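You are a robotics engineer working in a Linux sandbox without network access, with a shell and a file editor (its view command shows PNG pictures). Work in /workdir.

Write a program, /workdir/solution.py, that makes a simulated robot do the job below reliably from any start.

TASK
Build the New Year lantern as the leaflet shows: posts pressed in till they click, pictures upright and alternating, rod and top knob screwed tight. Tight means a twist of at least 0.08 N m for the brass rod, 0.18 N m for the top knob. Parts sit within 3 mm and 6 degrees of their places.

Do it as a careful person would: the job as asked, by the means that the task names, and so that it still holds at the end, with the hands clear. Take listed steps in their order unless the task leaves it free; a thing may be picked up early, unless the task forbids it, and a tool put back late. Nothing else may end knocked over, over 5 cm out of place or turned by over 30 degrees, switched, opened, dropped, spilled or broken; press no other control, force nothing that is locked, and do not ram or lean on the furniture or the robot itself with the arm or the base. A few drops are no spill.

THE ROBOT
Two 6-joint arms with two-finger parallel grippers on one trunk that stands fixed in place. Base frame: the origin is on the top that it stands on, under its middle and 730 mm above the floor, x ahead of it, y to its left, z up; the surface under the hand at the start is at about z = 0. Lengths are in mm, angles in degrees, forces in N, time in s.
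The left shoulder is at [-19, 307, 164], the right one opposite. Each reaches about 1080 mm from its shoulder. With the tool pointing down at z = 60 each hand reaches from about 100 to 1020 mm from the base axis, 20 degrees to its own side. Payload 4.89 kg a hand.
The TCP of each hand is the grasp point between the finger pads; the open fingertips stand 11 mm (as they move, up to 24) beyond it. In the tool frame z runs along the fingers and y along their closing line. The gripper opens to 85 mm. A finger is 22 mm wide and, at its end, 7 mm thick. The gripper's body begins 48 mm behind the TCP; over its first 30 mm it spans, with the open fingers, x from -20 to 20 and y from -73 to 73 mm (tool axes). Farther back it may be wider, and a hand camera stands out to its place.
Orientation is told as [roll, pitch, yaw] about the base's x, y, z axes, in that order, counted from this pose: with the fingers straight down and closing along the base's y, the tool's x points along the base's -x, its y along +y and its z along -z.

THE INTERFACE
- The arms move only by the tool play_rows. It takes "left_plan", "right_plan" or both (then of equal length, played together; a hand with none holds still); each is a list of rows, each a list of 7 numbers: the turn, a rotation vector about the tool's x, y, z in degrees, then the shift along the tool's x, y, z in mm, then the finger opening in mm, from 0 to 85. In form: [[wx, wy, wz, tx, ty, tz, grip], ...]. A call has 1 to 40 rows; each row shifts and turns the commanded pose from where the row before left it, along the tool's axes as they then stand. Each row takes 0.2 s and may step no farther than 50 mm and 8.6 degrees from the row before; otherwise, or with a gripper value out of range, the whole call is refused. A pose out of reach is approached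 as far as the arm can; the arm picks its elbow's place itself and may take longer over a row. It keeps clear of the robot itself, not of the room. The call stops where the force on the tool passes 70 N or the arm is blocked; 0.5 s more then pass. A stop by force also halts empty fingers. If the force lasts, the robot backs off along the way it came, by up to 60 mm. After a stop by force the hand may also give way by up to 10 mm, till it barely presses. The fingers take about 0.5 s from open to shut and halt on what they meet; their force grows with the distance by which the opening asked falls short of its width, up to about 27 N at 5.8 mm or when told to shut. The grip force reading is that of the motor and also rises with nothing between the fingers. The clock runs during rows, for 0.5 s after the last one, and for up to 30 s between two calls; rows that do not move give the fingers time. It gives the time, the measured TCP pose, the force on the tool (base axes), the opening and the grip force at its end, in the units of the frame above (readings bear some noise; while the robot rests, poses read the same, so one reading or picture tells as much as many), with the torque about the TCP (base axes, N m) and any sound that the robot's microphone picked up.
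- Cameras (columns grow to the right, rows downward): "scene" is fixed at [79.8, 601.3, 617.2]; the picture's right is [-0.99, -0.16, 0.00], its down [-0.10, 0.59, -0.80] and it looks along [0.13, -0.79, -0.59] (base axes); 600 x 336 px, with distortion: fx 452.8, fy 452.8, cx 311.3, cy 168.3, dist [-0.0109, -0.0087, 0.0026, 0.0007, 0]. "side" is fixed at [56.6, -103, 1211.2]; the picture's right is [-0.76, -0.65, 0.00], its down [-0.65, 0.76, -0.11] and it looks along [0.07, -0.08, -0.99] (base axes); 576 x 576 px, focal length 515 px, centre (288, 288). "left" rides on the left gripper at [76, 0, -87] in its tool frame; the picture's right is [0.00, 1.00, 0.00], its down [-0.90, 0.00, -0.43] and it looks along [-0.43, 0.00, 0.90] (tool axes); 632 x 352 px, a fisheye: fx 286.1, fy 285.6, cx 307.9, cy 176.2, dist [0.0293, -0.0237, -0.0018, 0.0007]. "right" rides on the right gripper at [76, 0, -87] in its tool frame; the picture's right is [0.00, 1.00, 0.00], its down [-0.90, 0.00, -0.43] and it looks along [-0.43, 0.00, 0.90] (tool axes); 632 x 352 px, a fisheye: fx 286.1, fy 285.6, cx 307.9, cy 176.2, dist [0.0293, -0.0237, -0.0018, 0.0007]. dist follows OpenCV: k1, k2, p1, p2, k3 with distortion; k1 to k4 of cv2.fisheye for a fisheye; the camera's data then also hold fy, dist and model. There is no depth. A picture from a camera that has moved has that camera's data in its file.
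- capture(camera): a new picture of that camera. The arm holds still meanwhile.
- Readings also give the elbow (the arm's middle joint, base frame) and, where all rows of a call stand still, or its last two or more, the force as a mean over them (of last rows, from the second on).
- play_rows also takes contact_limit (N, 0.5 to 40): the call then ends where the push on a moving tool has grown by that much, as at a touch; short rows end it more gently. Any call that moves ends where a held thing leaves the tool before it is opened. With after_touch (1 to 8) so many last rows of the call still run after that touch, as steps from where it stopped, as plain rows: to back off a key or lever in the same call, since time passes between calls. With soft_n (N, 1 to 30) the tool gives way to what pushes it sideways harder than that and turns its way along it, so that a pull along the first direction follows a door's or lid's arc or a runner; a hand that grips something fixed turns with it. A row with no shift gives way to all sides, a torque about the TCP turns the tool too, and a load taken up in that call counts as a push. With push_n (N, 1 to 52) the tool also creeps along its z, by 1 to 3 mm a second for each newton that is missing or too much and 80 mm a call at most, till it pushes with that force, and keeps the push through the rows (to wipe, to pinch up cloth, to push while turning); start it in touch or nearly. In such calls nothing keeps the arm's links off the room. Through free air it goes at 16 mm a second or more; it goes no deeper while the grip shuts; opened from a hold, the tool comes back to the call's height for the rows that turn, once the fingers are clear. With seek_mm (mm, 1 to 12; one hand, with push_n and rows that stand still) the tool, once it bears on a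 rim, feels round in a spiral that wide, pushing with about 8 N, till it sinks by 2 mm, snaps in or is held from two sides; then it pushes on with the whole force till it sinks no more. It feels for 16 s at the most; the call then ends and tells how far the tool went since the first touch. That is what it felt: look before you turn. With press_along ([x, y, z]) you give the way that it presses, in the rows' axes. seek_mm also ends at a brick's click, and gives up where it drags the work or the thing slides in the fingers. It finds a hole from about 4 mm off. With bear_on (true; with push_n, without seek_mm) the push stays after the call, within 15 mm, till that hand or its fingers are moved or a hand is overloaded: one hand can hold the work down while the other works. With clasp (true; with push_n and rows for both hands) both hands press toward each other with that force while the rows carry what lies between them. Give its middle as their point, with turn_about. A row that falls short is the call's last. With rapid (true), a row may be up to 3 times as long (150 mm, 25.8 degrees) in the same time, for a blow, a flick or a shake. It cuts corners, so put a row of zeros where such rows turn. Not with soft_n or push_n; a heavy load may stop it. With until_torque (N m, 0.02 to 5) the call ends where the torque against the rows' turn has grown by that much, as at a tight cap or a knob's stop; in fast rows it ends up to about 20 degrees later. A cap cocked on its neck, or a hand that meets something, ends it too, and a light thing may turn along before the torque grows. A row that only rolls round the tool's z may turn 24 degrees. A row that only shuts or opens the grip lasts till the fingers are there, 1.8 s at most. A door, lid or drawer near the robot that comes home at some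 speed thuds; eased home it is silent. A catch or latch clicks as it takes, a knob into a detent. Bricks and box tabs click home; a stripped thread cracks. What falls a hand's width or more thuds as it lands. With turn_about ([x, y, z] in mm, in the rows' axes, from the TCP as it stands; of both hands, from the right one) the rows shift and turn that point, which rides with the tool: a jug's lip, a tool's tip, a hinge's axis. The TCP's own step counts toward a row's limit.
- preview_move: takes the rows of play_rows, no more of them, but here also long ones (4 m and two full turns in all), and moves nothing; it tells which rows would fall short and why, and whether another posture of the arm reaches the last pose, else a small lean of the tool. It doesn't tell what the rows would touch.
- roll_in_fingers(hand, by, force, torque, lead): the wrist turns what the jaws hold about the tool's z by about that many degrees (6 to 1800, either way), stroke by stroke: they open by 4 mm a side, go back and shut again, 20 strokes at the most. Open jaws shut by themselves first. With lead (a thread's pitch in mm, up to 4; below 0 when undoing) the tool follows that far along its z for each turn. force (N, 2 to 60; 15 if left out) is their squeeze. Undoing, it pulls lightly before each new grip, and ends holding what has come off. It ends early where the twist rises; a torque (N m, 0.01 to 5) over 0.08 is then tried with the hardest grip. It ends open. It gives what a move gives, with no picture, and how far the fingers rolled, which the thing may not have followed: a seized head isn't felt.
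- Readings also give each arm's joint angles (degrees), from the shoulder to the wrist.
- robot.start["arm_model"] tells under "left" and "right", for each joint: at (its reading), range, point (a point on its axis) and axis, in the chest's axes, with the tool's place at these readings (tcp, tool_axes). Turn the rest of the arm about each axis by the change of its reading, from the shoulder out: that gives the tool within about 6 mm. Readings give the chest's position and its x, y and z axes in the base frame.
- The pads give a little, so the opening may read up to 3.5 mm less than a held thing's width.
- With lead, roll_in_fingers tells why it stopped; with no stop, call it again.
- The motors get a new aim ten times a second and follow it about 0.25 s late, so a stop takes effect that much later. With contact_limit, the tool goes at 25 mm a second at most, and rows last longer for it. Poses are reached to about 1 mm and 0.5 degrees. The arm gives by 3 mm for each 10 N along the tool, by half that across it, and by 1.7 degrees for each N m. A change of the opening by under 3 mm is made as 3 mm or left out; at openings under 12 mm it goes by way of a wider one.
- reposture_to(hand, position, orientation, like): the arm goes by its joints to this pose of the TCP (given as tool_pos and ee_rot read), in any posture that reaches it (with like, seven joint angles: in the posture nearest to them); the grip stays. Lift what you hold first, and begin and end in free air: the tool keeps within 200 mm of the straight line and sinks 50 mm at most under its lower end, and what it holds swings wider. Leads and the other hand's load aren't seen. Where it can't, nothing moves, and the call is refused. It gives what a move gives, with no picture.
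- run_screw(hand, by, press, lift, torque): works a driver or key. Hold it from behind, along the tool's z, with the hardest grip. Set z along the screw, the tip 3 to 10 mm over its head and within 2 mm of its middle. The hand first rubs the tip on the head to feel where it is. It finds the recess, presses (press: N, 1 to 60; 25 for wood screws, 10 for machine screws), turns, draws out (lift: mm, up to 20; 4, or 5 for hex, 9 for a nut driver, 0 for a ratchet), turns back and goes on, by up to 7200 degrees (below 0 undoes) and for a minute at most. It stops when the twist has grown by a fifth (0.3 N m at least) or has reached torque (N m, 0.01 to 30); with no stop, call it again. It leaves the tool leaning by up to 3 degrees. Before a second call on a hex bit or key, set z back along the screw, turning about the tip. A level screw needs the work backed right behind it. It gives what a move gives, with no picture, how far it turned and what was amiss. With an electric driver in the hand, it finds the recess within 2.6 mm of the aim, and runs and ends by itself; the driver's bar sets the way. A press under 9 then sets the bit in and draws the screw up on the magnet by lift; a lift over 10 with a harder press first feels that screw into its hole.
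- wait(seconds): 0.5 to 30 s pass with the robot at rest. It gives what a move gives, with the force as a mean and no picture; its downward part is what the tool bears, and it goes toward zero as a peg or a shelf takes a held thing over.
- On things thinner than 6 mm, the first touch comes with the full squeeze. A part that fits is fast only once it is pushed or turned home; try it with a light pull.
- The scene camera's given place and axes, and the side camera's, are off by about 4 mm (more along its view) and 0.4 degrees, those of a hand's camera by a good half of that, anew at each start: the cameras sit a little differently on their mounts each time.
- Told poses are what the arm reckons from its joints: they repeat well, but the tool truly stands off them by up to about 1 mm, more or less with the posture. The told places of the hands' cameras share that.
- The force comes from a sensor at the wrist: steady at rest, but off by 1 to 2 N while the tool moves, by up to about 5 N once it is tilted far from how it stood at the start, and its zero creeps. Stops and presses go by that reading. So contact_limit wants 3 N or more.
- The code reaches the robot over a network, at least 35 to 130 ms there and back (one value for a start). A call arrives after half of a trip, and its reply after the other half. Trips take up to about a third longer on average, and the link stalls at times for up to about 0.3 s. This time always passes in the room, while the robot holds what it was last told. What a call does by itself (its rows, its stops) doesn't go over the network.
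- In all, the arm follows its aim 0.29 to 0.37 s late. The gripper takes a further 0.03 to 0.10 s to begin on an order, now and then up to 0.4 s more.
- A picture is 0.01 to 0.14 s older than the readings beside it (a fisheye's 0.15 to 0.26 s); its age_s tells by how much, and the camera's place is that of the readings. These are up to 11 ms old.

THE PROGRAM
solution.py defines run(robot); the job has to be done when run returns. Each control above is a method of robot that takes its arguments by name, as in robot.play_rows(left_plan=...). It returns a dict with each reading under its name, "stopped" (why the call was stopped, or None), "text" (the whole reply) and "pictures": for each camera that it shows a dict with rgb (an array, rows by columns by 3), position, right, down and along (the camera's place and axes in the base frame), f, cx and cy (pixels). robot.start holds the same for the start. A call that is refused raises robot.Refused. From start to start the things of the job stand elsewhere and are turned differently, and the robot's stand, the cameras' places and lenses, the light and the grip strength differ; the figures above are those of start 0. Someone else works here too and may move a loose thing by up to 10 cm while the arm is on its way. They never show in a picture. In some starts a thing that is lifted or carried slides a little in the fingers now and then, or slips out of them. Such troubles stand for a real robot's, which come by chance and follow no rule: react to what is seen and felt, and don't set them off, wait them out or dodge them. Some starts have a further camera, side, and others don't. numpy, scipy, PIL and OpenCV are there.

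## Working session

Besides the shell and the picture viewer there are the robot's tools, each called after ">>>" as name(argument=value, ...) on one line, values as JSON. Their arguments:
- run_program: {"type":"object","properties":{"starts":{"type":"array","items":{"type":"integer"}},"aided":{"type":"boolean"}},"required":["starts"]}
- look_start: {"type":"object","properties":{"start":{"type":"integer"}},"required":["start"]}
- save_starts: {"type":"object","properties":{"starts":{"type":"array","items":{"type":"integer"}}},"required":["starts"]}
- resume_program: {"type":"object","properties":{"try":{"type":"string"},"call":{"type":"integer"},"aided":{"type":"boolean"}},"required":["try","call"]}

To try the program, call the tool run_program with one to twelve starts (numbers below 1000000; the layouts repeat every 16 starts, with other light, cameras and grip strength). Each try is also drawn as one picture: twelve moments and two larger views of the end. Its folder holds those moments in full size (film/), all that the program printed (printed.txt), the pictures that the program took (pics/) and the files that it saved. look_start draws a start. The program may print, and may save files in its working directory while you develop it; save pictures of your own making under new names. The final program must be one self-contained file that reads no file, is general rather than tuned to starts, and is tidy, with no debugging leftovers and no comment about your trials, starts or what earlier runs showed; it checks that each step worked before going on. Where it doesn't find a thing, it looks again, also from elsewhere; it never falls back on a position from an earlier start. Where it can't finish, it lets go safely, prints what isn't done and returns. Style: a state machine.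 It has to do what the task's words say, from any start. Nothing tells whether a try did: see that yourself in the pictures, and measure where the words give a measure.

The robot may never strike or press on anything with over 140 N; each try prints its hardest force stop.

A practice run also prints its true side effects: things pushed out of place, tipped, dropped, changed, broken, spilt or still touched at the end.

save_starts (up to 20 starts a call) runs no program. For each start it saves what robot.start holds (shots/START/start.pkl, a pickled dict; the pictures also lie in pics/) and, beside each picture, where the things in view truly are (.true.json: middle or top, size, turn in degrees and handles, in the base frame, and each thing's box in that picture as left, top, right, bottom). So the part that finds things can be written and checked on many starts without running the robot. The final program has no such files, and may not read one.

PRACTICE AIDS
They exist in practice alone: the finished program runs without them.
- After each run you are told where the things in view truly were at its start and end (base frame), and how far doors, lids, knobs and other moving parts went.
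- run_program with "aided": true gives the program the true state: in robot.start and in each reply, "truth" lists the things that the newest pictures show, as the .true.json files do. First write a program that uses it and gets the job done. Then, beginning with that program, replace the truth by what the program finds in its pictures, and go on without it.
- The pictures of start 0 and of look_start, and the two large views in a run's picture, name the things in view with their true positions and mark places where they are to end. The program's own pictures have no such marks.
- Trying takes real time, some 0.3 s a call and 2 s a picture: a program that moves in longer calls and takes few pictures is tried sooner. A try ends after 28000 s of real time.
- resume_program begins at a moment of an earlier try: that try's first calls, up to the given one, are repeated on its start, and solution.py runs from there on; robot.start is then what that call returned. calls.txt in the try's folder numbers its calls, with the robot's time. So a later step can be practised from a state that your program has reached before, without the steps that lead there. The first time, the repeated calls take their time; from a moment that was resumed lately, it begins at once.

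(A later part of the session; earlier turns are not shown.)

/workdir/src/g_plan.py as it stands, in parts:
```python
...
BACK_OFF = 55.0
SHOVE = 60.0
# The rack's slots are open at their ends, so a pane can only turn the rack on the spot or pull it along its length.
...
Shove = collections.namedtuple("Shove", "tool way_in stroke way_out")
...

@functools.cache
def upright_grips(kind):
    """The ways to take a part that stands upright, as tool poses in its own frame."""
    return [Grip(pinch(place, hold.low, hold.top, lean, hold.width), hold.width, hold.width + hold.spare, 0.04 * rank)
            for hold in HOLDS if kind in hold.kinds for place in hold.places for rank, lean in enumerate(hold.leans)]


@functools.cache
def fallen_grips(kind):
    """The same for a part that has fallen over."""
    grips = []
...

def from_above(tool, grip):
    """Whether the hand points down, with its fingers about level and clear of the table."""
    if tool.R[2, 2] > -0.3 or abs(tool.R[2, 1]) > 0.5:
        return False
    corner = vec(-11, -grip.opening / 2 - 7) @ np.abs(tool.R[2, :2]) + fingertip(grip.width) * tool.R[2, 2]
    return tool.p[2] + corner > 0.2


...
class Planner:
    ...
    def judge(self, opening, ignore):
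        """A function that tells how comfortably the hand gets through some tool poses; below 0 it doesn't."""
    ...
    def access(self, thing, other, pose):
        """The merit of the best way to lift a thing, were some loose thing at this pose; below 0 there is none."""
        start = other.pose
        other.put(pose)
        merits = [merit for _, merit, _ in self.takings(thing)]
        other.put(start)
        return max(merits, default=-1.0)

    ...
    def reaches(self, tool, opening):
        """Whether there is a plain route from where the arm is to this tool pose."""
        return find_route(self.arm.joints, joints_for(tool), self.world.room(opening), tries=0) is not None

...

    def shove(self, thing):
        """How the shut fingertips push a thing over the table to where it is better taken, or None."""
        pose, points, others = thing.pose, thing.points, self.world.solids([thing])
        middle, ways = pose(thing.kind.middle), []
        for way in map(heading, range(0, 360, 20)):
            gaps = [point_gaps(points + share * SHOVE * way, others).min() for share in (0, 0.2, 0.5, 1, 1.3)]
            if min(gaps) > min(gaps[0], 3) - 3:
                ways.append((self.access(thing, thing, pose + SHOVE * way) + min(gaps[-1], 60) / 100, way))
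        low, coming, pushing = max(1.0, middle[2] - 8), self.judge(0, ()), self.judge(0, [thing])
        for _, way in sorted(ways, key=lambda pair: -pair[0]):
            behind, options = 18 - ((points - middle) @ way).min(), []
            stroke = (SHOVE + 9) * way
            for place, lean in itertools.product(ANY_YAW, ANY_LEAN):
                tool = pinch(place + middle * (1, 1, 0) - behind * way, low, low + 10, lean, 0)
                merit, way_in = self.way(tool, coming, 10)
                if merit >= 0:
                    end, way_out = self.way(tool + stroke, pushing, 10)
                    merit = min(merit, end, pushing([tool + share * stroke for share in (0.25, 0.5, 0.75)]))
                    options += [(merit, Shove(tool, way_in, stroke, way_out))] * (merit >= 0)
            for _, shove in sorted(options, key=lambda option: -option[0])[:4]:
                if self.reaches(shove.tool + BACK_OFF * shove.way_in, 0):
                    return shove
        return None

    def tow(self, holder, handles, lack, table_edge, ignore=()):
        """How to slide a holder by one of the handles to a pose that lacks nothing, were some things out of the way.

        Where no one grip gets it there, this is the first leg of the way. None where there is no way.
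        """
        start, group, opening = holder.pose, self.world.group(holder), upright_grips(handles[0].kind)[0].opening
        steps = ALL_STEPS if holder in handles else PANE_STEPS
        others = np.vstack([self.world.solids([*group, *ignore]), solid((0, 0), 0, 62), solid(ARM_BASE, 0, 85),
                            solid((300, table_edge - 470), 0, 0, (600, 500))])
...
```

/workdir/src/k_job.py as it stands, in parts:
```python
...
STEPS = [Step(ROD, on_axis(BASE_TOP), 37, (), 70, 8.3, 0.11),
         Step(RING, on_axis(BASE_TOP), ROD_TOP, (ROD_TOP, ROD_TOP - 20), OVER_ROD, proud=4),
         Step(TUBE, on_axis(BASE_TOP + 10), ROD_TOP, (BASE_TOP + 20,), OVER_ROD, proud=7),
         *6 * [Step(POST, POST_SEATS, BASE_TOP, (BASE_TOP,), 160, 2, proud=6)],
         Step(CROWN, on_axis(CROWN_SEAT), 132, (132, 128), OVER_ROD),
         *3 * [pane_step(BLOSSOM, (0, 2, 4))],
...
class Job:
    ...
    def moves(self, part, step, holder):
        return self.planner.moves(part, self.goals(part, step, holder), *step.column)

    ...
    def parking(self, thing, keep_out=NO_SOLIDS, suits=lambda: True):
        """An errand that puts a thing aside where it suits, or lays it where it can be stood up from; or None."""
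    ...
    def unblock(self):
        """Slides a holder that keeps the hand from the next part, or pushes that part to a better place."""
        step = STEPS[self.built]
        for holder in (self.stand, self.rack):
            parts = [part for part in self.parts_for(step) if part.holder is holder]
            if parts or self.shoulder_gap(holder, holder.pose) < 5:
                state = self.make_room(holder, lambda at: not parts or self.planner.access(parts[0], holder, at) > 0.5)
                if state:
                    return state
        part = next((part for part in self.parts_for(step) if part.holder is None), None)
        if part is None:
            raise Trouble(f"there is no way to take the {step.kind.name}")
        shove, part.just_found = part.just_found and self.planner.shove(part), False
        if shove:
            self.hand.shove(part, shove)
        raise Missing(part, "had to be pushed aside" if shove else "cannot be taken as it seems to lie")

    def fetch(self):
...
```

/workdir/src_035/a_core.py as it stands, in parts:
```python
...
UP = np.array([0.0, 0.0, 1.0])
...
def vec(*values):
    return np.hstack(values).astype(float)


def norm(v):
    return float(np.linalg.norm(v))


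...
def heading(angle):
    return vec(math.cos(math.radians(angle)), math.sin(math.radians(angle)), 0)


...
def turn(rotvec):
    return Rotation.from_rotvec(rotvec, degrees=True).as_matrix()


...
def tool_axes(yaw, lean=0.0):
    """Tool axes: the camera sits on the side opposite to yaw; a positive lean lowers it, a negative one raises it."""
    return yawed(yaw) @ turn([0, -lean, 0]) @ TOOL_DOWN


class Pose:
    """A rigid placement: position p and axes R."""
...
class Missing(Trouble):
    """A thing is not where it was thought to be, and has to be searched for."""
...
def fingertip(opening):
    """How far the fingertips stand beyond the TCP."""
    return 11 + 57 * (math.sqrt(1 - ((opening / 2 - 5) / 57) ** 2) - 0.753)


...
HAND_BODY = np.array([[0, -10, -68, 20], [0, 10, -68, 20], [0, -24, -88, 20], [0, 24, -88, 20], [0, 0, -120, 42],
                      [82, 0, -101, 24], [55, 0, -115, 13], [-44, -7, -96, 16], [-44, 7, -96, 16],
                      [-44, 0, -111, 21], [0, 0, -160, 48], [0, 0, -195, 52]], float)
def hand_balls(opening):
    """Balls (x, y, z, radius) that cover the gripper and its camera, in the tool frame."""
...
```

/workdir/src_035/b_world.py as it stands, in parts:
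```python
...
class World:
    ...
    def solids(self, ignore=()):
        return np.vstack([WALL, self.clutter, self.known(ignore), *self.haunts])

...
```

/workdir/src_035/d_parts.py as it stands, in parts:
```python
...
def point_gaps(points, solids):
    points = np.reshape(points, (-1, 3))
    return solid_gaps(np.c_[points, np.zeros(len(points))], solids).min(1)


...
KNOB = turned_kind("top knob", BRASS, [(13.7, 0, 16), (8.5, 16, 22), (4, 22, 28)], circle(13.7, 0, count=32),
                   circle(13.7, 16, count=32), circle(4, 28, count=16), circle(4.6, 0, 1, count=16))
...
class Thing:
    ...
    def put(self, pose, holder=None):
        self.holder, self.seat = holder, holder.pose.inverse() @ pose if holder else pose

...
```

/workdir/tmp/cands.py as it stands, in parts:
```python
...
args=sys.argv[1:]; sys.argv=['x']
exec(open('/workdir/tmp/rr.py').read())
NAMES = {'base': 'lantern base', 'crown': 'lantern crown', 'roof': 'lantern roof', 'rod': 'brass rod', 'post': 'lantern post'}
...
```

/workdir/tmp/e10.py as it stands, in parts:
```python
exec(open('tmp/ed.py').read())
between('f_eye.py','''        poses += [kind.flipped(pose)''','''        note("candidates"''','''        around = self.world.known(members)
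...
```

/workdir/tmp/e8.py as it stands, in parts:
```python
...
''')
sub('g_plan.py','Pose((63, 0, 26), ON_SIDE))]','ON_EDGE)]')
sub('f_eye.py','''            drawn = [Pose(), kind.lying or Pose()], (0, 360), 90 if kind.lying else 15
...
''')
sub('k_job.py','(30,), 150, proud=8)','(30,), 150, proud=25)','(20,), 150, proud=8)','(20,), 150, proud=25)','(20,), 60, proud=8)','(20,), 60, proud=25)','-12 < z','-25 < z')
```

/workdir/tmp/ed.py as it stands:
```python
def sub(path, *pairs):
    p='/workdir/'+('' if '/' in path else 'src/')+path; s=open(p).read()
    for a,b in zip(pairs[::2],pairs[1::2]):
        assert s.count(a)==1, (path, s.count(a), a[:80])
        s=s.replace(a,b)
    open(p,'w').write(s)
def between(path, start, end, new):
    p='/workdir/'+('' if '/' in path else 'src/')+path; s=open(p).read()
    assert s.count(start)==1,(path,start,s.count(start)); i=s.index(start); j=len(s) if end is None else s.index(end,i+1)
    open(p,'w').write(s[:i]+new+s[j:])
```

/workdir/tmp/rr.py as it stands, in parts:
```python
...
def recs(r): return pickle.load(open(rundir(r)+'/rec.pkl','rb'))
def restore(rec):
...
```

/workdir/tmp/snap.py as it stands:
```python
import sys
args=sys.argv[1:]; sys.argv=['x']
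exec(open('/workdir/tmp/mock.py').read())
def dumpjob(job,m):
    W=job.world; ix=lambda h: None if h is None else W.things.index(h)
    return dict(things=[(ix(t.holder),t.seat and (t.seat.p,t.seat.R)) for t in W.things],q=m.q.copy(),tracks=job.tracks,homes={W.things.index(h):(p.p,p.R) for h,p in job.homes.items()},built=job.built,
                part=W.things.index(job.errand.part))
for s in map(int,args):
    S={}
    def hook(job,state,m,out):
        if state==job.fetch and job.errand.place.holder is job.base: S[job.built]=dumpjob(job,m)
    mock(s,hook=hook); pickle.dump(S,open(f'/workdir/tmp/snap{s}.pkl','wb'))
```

```bash
cd /workdir; python - <<'E'
exec(open('tmp/ed.py').read())
between('g_plan.py','    def shove(self, thing):','    def tow(self','''    def shove(self, thing, wanted):
        """How the shut fingertips push a thing over the table so that the wanted one is better taken, or None."""
        pose, points, group = thing.pose, thing.points, self.world.group(thing)
        middle, others, ways = pose(thing.kind.middle), self.world.solids(group), []
        for way in map(heading, range(0, 360, 20)):
            gaps = [point_gaps(points + share * SHOVE * way, others).min() for share in (0, 0.2, 0.5, 1, 1.3)]
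            if min(gaps) > min(gaps[0], 3) - 3:
                ways.append((self.access(wanted, thing, pose + SHOVE * way) + min(gaps[-1], 60) / 100, way))
        coming, pushing = self.judge(0, ()), self.judge(0, group)
        for _, way in sorted(ways, key=lambda pair: -pair[0]):
            behind = middle * (1, 1, 0) + (((points - middle) @ way).min() - 18) * way + max(1.0, middle[2] - 9) * UP
            stroke, options = (SHOVE + 9) * way, []
            for tool in (poke + behind for poke in pokes()):
                merit, way_in = self.way(tool, coming, 10)
                if merit >= 0:
                    end, way_out = self.way(tool + stroke, pushing, 10)
                    merit = min(merit, end, pushing([tool + share * stroke for share in (0.25, 0.5, 0.75)]))
                    options += [(merit - 0.2 * tool.R[2, 2], Shove(tool, way_in, stroke, way_out))] * (merit >= 0)
            for _, shove in sorted(options, key=lambda option: -option[0])[:6]:
                if self.reaches(shove.tool + BACK_OFF * shove.way_in, 0):
                    return shove
        return None

''')
sub('g_plan.py','''def from_above(tool, grip):''','''@functools.cache
def pokes():
    """Tool poses, leaning every way, whose shut fingertips just touch the table at the origin."""
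    tips = hand_balls(0)[len(HAND_BODY):]
    leans = [vec(0, 0, 0)] + [lean * heading(towards) for lean in (20, 40, 58) for towards in range(0, 360, 20)]
    tools = [Pose(R=turn(lean) @ tool_axes(yaw)) for lean in leans for yaw in range(0, 360, 45)]
    return [tool - vec(tool((fingertip(0) - 6) * UP)[:2], (tool(tips[:, :3])[:, 2] - tips[:, 3]).min()) for tool in tools]


def from_above(tool, grip):''','SHOVE = 60.0','SHOVE = 50.0')
sub('k_job.py','''        shove, part.just_found = part.just_found and self.planner.shove(part), False
        if shove:
            self.hand.shove(part, shove)
        raise Missing(part, "had to be pushed aside" if shove else "cannot be taken as it seems to lie")
''','''        sure, part.just_found = part.just_found, False
        beside_lantern = norm((part.pose(part.kind.middle) - self.base.pose.p)[:2]) < 180
        for thing in ([part] + [self.base] * beside_lantern) * sure:
            shove = self.planner.shove(thing, part)
            if shove:
                self.hand.shove(thing, shove)
                raise Missing(thing, "had to be pushed aside")
        raise Missing(part, "cannot be taken as it seems to lie")
''')
E
python - <<'E'
import sys; sys.argv=['x']
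exec(open('/workdir/tmp/rr.py').read())
R=[x for x in recs('035_start17') if x['state']=='unblock' and x['thing'] is None]
for which in (0,1):
    job=restore(R[0]); kn=job.loose[KNOB]; th=(kn,job.base)[which]
    t=time.time(); s=job.planner.shove(th,kn); print(time.time()-t, s and (s.tool.p,s.tool.R[:,2],s.stroke,s.way_in))
    if s:
        th.put(th.pose+s.stroke*50/59); print(job.planner.access(kn,kn,kn.pose)); e=job.parking(kn,suits=lambda: any(m.merit > .3 for m in job.moves(kn, STEPS[-1], job.base))); print(e and (e.place.pose.p,e.place.pose.tilt,e.move.merit))
E
cat tmp/snap{0,1,2,3,4,5}.log | cut -c1-260
```

```text
1 cpu 57 robot 749 calls 255 rack[40. 80.] PARK:base>table13 (place_base 22s) base[40. 60.] ro13 li13 sh13 po12 po13 po12 po13 po13 po12 cr12 bl12 bl13 bl12 ba13 ba13 ba12 ro13 ja13 PARK:top >table10 to13 rack[12. 10.]Traceback (most recent call last):
  File "<stdin>", line 6, in <module>
  File "/workdir/src/g_plan.py", line 272, in shove
    options += [(merit - 0.2 * tool.R[2, 2], Shove(tool, way_in, stroke, way_out))] * (merit >= 0)
               ~~~~~~~~~~~~~~~~~~~~~~~~~~~~~~~~~~~~~~~~~~~~~~~~~~~~~~~~~~~~~~~~~~~~~^~~~~~~~~~~~~~
TypeError: can't multiply sequence by non-int of type 'numpy.bool'
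cat: tmp/snap3.log: No such file or directory
cat: tmp/snap4.log: No such file or directory
cat: tmp/snap5.log: No such file or directory
```

```bash
cd /workdir && wc -l src/*.py && cat src/g_plan.py
```

```text
   212 src/a_core.py
   307 src/b_world.py
   273 src/c_view.py
   194 src/d_parts.py
   155 src/e_find.py
   312 src/f_eye.py
   325 src/g_plan.py
   187 src/h_hand.py
   574 src/k_job.py
  2539 total


# ---------------------------------------------------------------- choosing grips

PAD = np.array([(x, 0, z) for x in np.linspace(-11, 11, 12) for z in np.linspace(-36, 0, 19)])
ANY_YAW = [flat((0, 0), yaw) for yaw in range(0, 360, 15)]
ANY_LEAN = (0, 15, -15, 30, -30, 45, -45, -60)
SIDE_LEANS = (45, -45, 60, -60, 30, -30, 0)
TOW_LEANS = (0, -25, 25, -40, 40, -50, 50)
COMFORT = vec(7, 14, 12)
BACK_OFF = 55.0
SHOVE = 50.0
# The rack's slots are open at their ends, so a pane can only turn the rack on the spot or pull it along its length.
PANE_STEPS = (flat((0, 16)), flat((0, -16)), flat((0, 0), 10), flat((0, 0), -10))
ALL_STEPS = (*PANE_STEPS, flat((16, 0)), flat((-16, 0)))


def lengthwise(kind, *heights):
    """Places along a part that lies, named by their heights on it when it stands."""
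    return [flat((kind.height / 2 - z, 0), yaw) for z in heights for yaw in (0, 180)]


def crosswise(*ys):
    return [flat((0, y), yaw) for y in ys for yaw in (-90, 90)]


# How to take a part that rests so: its width there, the heights between which the pads lie, the places and leans
# of the hand, and how much wider than the part the fingers open.
Hold = collections.namedtuple("Hold", "kinds width low top places leans spare rest", defaults=[Pose()])
HOLDS = [
    Hold([BASE], 8, 27.5, 37, ANY_YAW, ANY_LEAN, 26),
    Hold([ROD], 14, 118, 155, ANY_YAW, ANY_LEAN[:-1], 18),
    Hold([RING], 58, 1.5, 10, ANY_YAW, (-60, -66, -54, 0, 30, -30), 18),
    Hold([TUBE], 55, 32, 70, ANY_YAW, (-60, -66, -54, 45, 55, 0, 25, -25, -42), 20),
    Hold([POST], 14, 68, 101, ANY_YAW, ANY_LEAN[:-1], 14),
    Hold([CROWN], 34.6, 1.5, 10, [side_place(k) @ turned for k in range(6) for turned in ANY_YAW[::12]],
         (-33, 33, -42, 42, -24, 24), 14),
    Hold(PANES, 4, 105, 126, ANY_YAW[::12], (-20, 20, -28, 28, -36, 36, -45, 45), 11),
    Hold([ROOF], 33, 44.5, 56, ANY_YAW, ANY_LEAN, 20),
    Hold([JADE], 30, 1.5, 10, ANY_YAW, ANY_LEAN, 20),
    Hold([KNOB], 28, 2, 16, ANY_YAW, ANY_LEAN, 20),
    Hold([STAND], 78, 3, 20, crosswise(-74, 74), TOW_LEANS, 7),
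    Hold([RACK], 62, 10, 30, crosswise(-72, -36, 0, 36, 72), TOW_LEANS, 16)]
FALLEN_HOLDS = [
    Hold([ROD], 14, 1.2, 10, lengthwise(ROD, 95), SIDE_LEANS, 14, ROD.lying),
    Hold([TUBE], 55, 15.5, 32, lengthwise(TUBE, 45), SIDE_LEANS, 20, TUBE.lying),
    Hold([POST], 14, 1.2, 10, lengthwise(POST, 84, 55, 28), SIDE_LEANS, 14, POST.lying),
    Hold([KNOB], 28, 2, 18, lengthwise(KNOB, 18, 8), SIDE_LEANS, 20, KNOB.lying),
    Hold(PANES, 52, 0.5, 4, lengthwise(BLOSSOM, 95, 63, 118), SIDE_LEANS, 14, BLOSSOM.lying),
    Hold(PANES, 4, 36, 52, lengthwise(BLOSSOM, 105, 70), SIDE_LEANS, 14, ON_EDGE)]

Grip = collections.namedtuple("Grip", "tool width opening cost")
Move = collections.namedtuple("Move", "grip goal way_in way_out merit")
Tow = collections.namedtuple("Tow", "handle grip way_in path")
Shove = collections.namedtuple("Shove", "tool way_in stroke way_out")


def tow_path(start, steps, linked, lack):
    """A short chain of linked poses, made of these steps, to one that lacks nothing; or None."""
    queue, seen = [(0, 0, 0, [start], None)], {(0, 0, 0)}
    while queue and len(seen) < 3000:
        *_, cost, path, last = heapq.heappop(queue)
        for step in steps:
            pose = path[-1] @ step
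            cell = tuple(np.rint(vec((pose.p - start.p)[:2], wrap(pose.yaw - start.yaw)) / 10))
            fresh = cell not in seen
            seen.add(cell)
            if fresh and linked(path[-1], pose):
                spent, left = cost + (1 if step is last else 3), lack(pose)
                if left <= 0:
                    return path + [pose]
                heapq.heappush(queue, (spent + left / 10, len(seen), spent, path + [pose], step))
    return None


def pinch(place, low, top, lean, width):
    """The tool pose whose pads reach down to low and have the place in the middle of what they touch below top."""
    axes = tool_axes(place.yaw, lean)
    pad = (PAD + fingertip(width) * UP) @ axes.T
    floor = pad[:, 2].min()
    touching = pad[pad[:, 2] < floor + top - low]
    return Pose(vec(place.p[:2] - touching[:, :2].mean(0), low - floor), axes)


def symmetries(kind):
    return ANY_YAW[::len(ANY_YAW) // kind.fold] if kind.fold else ANY_YAW


@functools.cache
def upright_grips(kind):
    """The ways to take a part that stands upright, as tool poses in its own frame."""
    return [Grip(pinch(place, hold.low, hold.top, lean, hold.width), hold.width, hold.width + hold.spare, 0.04 * rank)
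            for hold in HOLDS if kind in hold.kinds for place in hold.places for rank, lean in enumerate(hold.leans)]


@functools.cache
def fallen_grips(kind):
    """The same for a part that has fallen over."""
    grips = []
    for hold in (hold for hold in FALLEN_HOLDS if kind in hold.kinds):
        for (spot, place), (rank, lean) in itertools.product(enumerate(hold.places), enumerate(hold.leans)):
            tool = hold.rest.inverse() @ pinch(place, hold.low, hold.top, lean, hold.width)
            if solid_gaps(placed(tool, HAND_BODY), kind.blocks).min() > 3:
                grips += [Grip(turned @ tool, hold.width, hold.width + hold.spare, 0.04 * rank + 0.12 * (spot // 2))
                          for turned in symmetries(kind)]
    return grips


@functools.cache
def pokes():
    """Tool poses, leaning every way, whose shut fingertips just touch the table at the origin."""
    tips = hand_balls(0)[len(HAND_BODY):]
    leans = [vec(0, 0, 0)] + [lean * heading(towards) for lean in (20, 40, 58) for towards in range(0, 360, 20)]
    tools = [Pose(R=turn(lean) @ tool_axes(yaw)) for lean in leans for yaw in range(0, 360, 45)]
    return [tool - vec(tool((fingertip(0) - 6) * UP)[:2], (tool(tips[:, :3])[:, 2] - tips[:, 3]).min()) for tool in tools]


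def from_above(tool, grip):
    """Whether the hand points down, with its fingers about level and clear of the table."""
    if tool.R[2, 2] > -0.3 or abs(tool.R[2, 1]) > 0.5:
        return False
    corner = vec(-11, -grip.opening / 2 - 7) @ np.abs(tool.R[2, :2]) + fingertip(grip.width) * tool.R[2, 2]
    return tool.p[2] + corner > 0.2


def grips_on(thing):
    pose, kind = thing.pose, thing.kind
    grips = upright_grips(kind) * (pose.tilt < 75) + fallen_grips(kind) * (pose.tilt > 15)
    return [grip for grip in grips if from_above(pose @ grip.tool, grip)]


def pose_key(pose):
    return np.rint(np.append(pose.p, 100 * pose.R) + 0.123).astype(int).tobytes()


def alike(a, b):
    return norm(a.p - b.p) < 25 and np.trace(a.R.T @ b.R) > 2.94


class Planner:
    """Chooses how to take a thing so that it can also be put where it has to go."""

    def __init__(self, arm, world):
        self.arm, self.world = arm, world
        self.failed = []

    def judge(self, opening, ignore):
        """A function that tells how comfortably the hand gets through some tool poses; below 0 it doesn't."""
        room, known = self.world.room(opening, ignore=ignore), {}
        low, high = self.world.swing_range(self.arm.joints[0], ignore)

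        def comfort(tool):
            key = pose_key(tool)
            if key not in known:
                q = joints_for(tool)
                barred = q is None or not low < q[0] < high or any(alike(tool, bad) for bad in self.failed)
                known[key] = -1.0 if barred else float(np.min((room(q) - (0.5, 2, 0)) / COMFORT))
            return known[key]

        def merit(tools):
            values = []
            for tool in tools:
                values.append(min(comfort(tool), 2.0))
                if values[-1] < 0:
                    return -1.0
            return min(*values, 1.0) + 0.15 * np.mean(values)

        return merit

    @staticmethod
    def way(tool, merit, up):
        """The merit of going straight up from the tool pose and of the better way to back off, and that way."""
        straight = [tool + z * UP for z in np.linspace(5, up, 2 + int(up / 45))]
        if joints_for(tool - 4 * UP) is None or merit(straight) < 0:
            return -1.0, UP
        return max(((merit(straight + [tool + along * s for s in (BACK_OFF / 2, BACK_OFF)]), along)
                    for along in (UP, -tool.R[:, 2])), key=lambda pair: pair[0])

    def lift(self, thing):
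        """How far a thing has to go straight up to come free of what it stands in or on."""
        points, solids = np.vstack([thing.points, thing.pose.p]), self.world.known(self.world.group(thing))
        under = footprint_gaps(points, solids, nearest=False) < 0
        return 20 + (solids[:, 8] - points[:, 2:])[under].max(initial=0)

    def judges(self, thing, grips):
        return {opening: self.judge(opening, self.world.group(thing)) for opening in {grip.opening for grip in grips}}

    def placings(self, thing, goals, rise, upright, grips):
        """The moves that bring the thing, once held, down from rise above one of the goals; the best first."""
        judges, known, moves = self.judges(thing, grips), {}, []
        for grip, goal in itertools.product(grips, goals):
            tool, merit = goal @ grip.tool, judges[grip.opening]
            if not from_above(tool, grip) or upright and tool.R[2, 2] > -0.999:
                continue
            key = (grip.opening, pose_key(tool))
            if key not in known:
                value, way_out = self.way(tool, merit, rise)
                if upright and value >= 0:
                    rolled = [Pose(tool.p + 5 * UP, yawed(angle) @ tool.R) for angle in range(-100, 101, 20)]
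                    value = min(value, merit(rolled))
                known[key] = (value - abs(joints_for(tool + 5 * UP)[6]) / 1200, way_out) if value >= 0 else None
            if known[key]:
                moves.append(Move(grip, goal, UP, known[key][1], max(0.0, known[key][0])))
        return sorted(moves, key=lambda move: -move.merit)

    def takings(self, thing):
        """The grips by which the thing can be lifted, each with its merit and the way to come at it."""
        grips, pose, lift = grips_on(thing), thing.pose, self.lift(thing)
        judges = self.judges(thing, grips)
        takings = [(grip, *self.way(pose @ grip.tool, judges[grip.opening], lift)) for grip in grips]
        return [taking for taking in takings if taking[1] >= 0]

    def access(self, thing, other, pose):
        """The merit of the best way to lift a thing, were some loose thing at this pose; below 0 there is none."""
        start = other.pose
        other.put(pose)
        merits = [merit for _, merit, _ in self.takings(thing)]
        other.put(start)
        return max(merits, default=-1.0)

    def moves(self, thing, goals, rise, upright=False):
        """The moves that lift the thing and bring it down from rise above one of the goals; the best first."""
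        if thing is self.arm.held:
            return self.placings(thing, goals, rise, upright, [self.arm.grip._replace(tool=thing.seat.inverse())])
        takings, moves = {grip: (merit, way_in) for grip, merit, way_in in self.takings(thing)}, []
        for move in self.placings(thing, goals, rise, upright, list(takings)):
            taking, way_in = takings[move.grip]
            merit = 0.7 * min(taking, move.merit) + 0.15 * (taking + move.merit)
            moves.append(move._replace(way_in=way_in, merit=merit * (1 - move.grip.cost)))
        return sorted(moves, key=lambda move: -move.merit)

    def reaches(self, tool, opening):
        """Whether there is a plain route from where the arm is to this tool pose."""
        return find_route(self.arm.joints, joints_for(tool), self.world.room(opening), tries=0) is not None

    def passable(self, thing, moves, rise):
        """The best of the moves for which there are routes to the thing and with it to the goal, or None."""
        held, lift, rejected = thing is self.arm.held, self.lift(thing), []
        for move in moves:
            taking, giving = thing.pose @ move.grip.tool, move.goal @ move.grip.tool
            if len(rejected) > 24:
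                break
            if any(alike(tool, bad) for bad in rejected for tool in (taking, giving)):
                continue
            room = self.world.room_holding(thing, move.grip.tool.inverse(), move.grip.width)
            lifted = self.arm.joints if held else joints_for(taking + lift * UP)
            if not held and not self.reaches(taking + BACK_OFF * move.way_in, move.grip.opening):
                rejected.append(taking)
            elif find_route(lifted, joints_for(giving + rise * UP), room, tries=0) is None:
                rejected.append(giving)
            else:
                return move
        return None

    def shove(self, thing, wanted):
        """How the shut fingertips push a thing over the table so that the wanted one is better taken, or None."""
        pose, points, group = thing.pose, thing.points, self.world.group(thing)
        middle, others, ways = pose(thing.kind.middle), self.world.solids(group), []
        for way in map(heading, range(0, 360, 20)):
            gaps = [point_gaps(points + share * SHOVE * way, others).min() for share in (0, 0.2, 0.5, 1, 1.3)]
            if min(gaps) > min(gaps[0], 3) - 3:
                ways.append((self.access(wanted, thing, pose + SHOVE * way) + min(gaps[-1], 60) / 100, way))
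        coming, pushing = self.judge(0, ()), self.judge(0, group)
        for _, way in sorted(ways, key=lambda pair: -pair[0]):
            behind = middle * (1, 1, 0) + (((points - middle) @ way).min() - 18) * way + max(1.0, middle[2] - 9) * UP
            stroke, options = (SHOVE + 9) * way, []
            for tool in (poke + behind for poke in pokes()):
                merit, way_in = self.way(tool, coming, 10)
                if merit >= 0:
                    end, way_out = self.way(tool + stroke, pushing, 10)
                    merit = min(merit, end, pushing([tool + share * stroke for share in (0.25, 0.5, 0.75)]))
                    options += [(merit - 0.2 * tool.R[2, 2], Shove(tool, way_in, stroke, way_out))] * (merit >= 0)
            for _, shove in sorted(options, key=lambda option: -option[0])[:6]:
                if self.reaches(shove.tool + BACK_OFF * shove.way_in, 0):
                    return shove
        return None

    def tow(self, holder, handles, lack, table_edge, ignore=()):
        """How to slide a holder by one of the handles to a pose that lacks nothing, were some things out of the way.

        Where no one grip gets it there, this is the first leg of the way. None where there is no way.
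        """
        start, group, opening = holder.pose, self.world.group(holder), upright_grips(handles[0].kind)[0].opening
        steps = ALL_STEPS if holder in handles else PANE_STEPS
        others = np.vstack([self.world.solids([*group, *ignore]), solid((0, 0), 0, 62), solid(ARM_BASE, 0, 85),
                            solid((300, table_edge - 470), 0, 0, (600, 500))])
        others = others[footprint_gaps(start.p[None], others, nearest=False)[0] < 420]
        rim = holder.kind.skin[holder.kind.skin[:, 2] == 0]
        least = min(6.0, footprint_gaps(start(rim), others).min() - 1)
        towing = self.judge(opening, [*group, *ignore])
        riders = np.vstack([holder.kind.blocks] + [rider.solids(rider.seat) for rider in group[1:]])

        def clear(_, pose):
            return footprint_gaps(pose(rim), others).min() >= least

        def holds(tow, pose):
            tool = pose @ start.inverse() @ tow.handle.pose @ tow.grip.tool
            return (towing([tool, tool + BACK_OFF * UP]) >= 0 and
                    solid_gaps(arm_balls(chain(joints_for(tool))[0]), solids_at(pose, riders)).min() > 2)

        def path_by(tows):
            linked = lambda a, b: clear(a, b) and any(holds(tow, b) and holds(tow, a) for tow in tows)
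            return tow_path(start, steps, linked, lack)

        def reached(tow):
            return ignore or self.reaches(tow.handle.pose @ tow.grip.tool + BACK_OFF * tow.way_in, opening)

        def leg(tow, path):
            return tow._replace(path=list(itertools.takewhile(functools.partial(holds, tow), path)))

        free, rated = tow_path(start, steps, clear, lack), []
        for handle in handles if free else ():
            taking = self.judge(opening, [handle, *ignore])
            for grip in grips_on(handle):
                merit, way_in = self.way(handle.pose @ grip.tool, taking, 10)
                tow = Tow(handle, grip, way_in, None)
                rated.append((merit, merit + holds(tow, free[-1]) - norm(handle.pose.p - start.p) / 400, tow))
        takeable = [tow for merit, _, tow in sorted(rated, key=lambda entry: -entry[1]) if merit >= 0]
        for tow in filter(reached, takeable[:10 if steps is PANE_STEPS else 3]):
            path = path_by([tow])
            if path:
                return tow._replace(path=path)
        path = takeable and steps is ALL_STEPS and path_by([tow for *_, tow in rated])
        legs = sorted((leg(tow, path) for tow in takeable if path), key=lambda tow: -len(tow.path))
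        return next((tow for tow in legs if len(tow.path) > 1 and reached(tow)), None)
```

```bash
cd /workdir && ps aux | grep -c snap.py; for i in $(seq 0 15); do echo "== $i"; grep -E "TROUBLE|ASTRAY|Traceback|Error|done|built" tmp/snap$i.log 2>/dev/null | tail -n 4; done
```

```text
6
== 0
== 1
== 2
== 3
== 4
== 5
== 6
== 7
== 8
== 9
== 10
== 11
== 12
== 13
== 14
== 15
```

```bash
cd /workdir && ps aux | grep snap.py | head; ls -la tmp/snap*; cat tmp/snap.py; tail -n 5 tmp/snap0.log tmp/snap1.log
```

```text
agent    10694  0.0  0.0   3660  2420 ?        S    01:14   0:00 xargs -P2 -I{} sh -c python tmp/snap.py {} > tmp/snap{}.log 2>&1
agent    10754  0.0  0.1   5260  4188 ?        S    01:15   0:00 sh -c python tmp/snap.py 3 > tmp/snap3.log 2>&1
agent    10758  0.0  0.1   5260  4200 ?        S    01:16   0:00 sh -c python tmp/snap.py 4 > tmp/snap4.log 2>&1
agent    10837  0.0  0.0   4320  2648 ?        S    01:16   0:00 grep snap.py
-rw-r--r-- 1 agent agent   672 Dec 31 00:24 tmp/snap.py
-rw-r--r-- 1 agent agent   244 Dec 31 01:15 tmp/snap0.log
-rw-r--r-- 1 agent agent 14576 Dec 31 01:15 tmp/snap0.pkl
-rw-r--r-- 1 agent agent   219 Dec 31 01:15 tmp/snap1.log
-rw-r--r-- 1 agent agent 15867 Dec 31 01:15 tmp/snap1.pkl
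-rw-r--r-- 1 agent agent   302 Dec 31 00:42 tmp/snap10.log
-rw-r--r-- 1 agent agent 16431 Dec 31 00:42 tmp/snap10.pkl
-rw-r--r-- 1 agent agent   204 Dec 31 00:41 tmp/snap11.log
-rw-r--r-- 1 agent agent 15641 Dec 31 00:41 tmp/snap11.pkl
-rw-r--r-- 1 agent agent   221 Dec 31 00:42 tmp/snap12.log
-rw-r--r-- 1 agent agent 15147 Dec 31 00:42 tmp/snap12.pkl
-rw-r--r-- 1 agent agent   221 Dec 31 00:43 tmp/snap13.log
-rw-r--r-- 1 agent agent 15435 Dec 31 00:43 tmp/snap13.pkl
-rw-r--r-- 1 agent agent   222 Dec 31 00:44 tmp/snap14.log
-rw-r--r-- 1 agent agent 15363 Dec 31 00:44 tmp/snap14.pkl
-rw-r--r-- 1 agent agent   184 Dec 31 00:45 tmp/snap15.log
-rw-r--r-- 1 agent agent 15353 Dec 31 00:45 tmp/snap15.pkl
-rw-r--r-- 1 agent agent   175 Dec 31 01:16 tmp/snap2.log
-rw-r--r-- 1 agent agent 14269 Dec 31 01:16 tmp/snap2.pkl
-rw-r--r-- 1 agent agent     0 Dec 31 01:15 tmp/snap3.log
-rw-r--r-- 1 agent agent 14993 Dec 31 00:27 tmp/snap3.pkl
-rw-r--r-- 1 agent agent     0 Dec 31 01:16 tmp/snap4.log
-rw-r--r-- 1 agent agent 14423 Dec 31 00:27 tmp/snap4.pkl
-rw-r--r-- 1 agent agent 15353 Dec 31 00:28 tmp/snap5.pkl
-rw-r--r-- 1 agent agent 15281 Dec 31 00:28 tmp/snap6.pkl
-rw-r--r-- 1 agent agent 15806 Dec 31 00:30 tmp/snap7.pkl
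-rw-r--r-- 1 agent agent   245 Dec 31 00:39 tmp/snap8.log
-rw-r--r-- 1 agent agent 17083 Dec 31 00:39 tmp/snap8.pkl
-rw-r--r-- 1 agent agent   193 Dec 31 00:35 tmp/snap9.log
-rw-r--r-- 1 agent agent 14423 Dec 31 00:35 tmp/snap9.pkl
import sys
args=sys.argv[1:]; sys.argv=['x']
exec(open('/workdir/tmp/mock.py').read())
def dumpjob(job,m):
    W=job.world; ix=lambda h: None if h is None else W.things.index(h)
    return dict(things=[(ix(t.holder),t.seat and (t.seat.p,t.seat.R)) for t in W.things],q=m.q.copy(),tracks=job.tracks,homes={W.things.index(h):(p.p,p.R) for h,p in job.homes.items()},built=job.built,
                part=W.things.index(job.errand.part))
for s in map(int,args):
    S={}
    def hook(job,state,m,out):
        if state==job.fetch and job.errand.place.holder is job.base: S[job.built]=dumpjob(job,m)
    mock(s,hook=hook); pickle.dump(S,open(f'/workdir/tmp/snap{s}.pkl','wb'))
==> tmp/snap0.log <==
0 cpu 63 robot 841 calls 273 PARK:base>table12 (place_base 19s) base[586. 120.] PARK:rod>table12 ro12 li13 sh13 po12 po11 po12 po12 po10 po12 cr12 bl12 bl12 bl12 ba13 ba13 ba12 PARK:roof>table13 (next_step 10s) ro13 ja12 PARK:top >table12 to13

==> tmp/snap1.log <==
1 cpu 57 robot 749 calls 255 rack[40. 80.] PARK:base>table13 (place_base 22s) base[40. 60.] ro13 li13 sh13 po12 po13 po12 po13 po13 po12 cr12 bl12 bl13 bl12 ba13 ba13 ba12 ro13 ja13 PARK:top >table10 to13 rack[12. 10.]
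```

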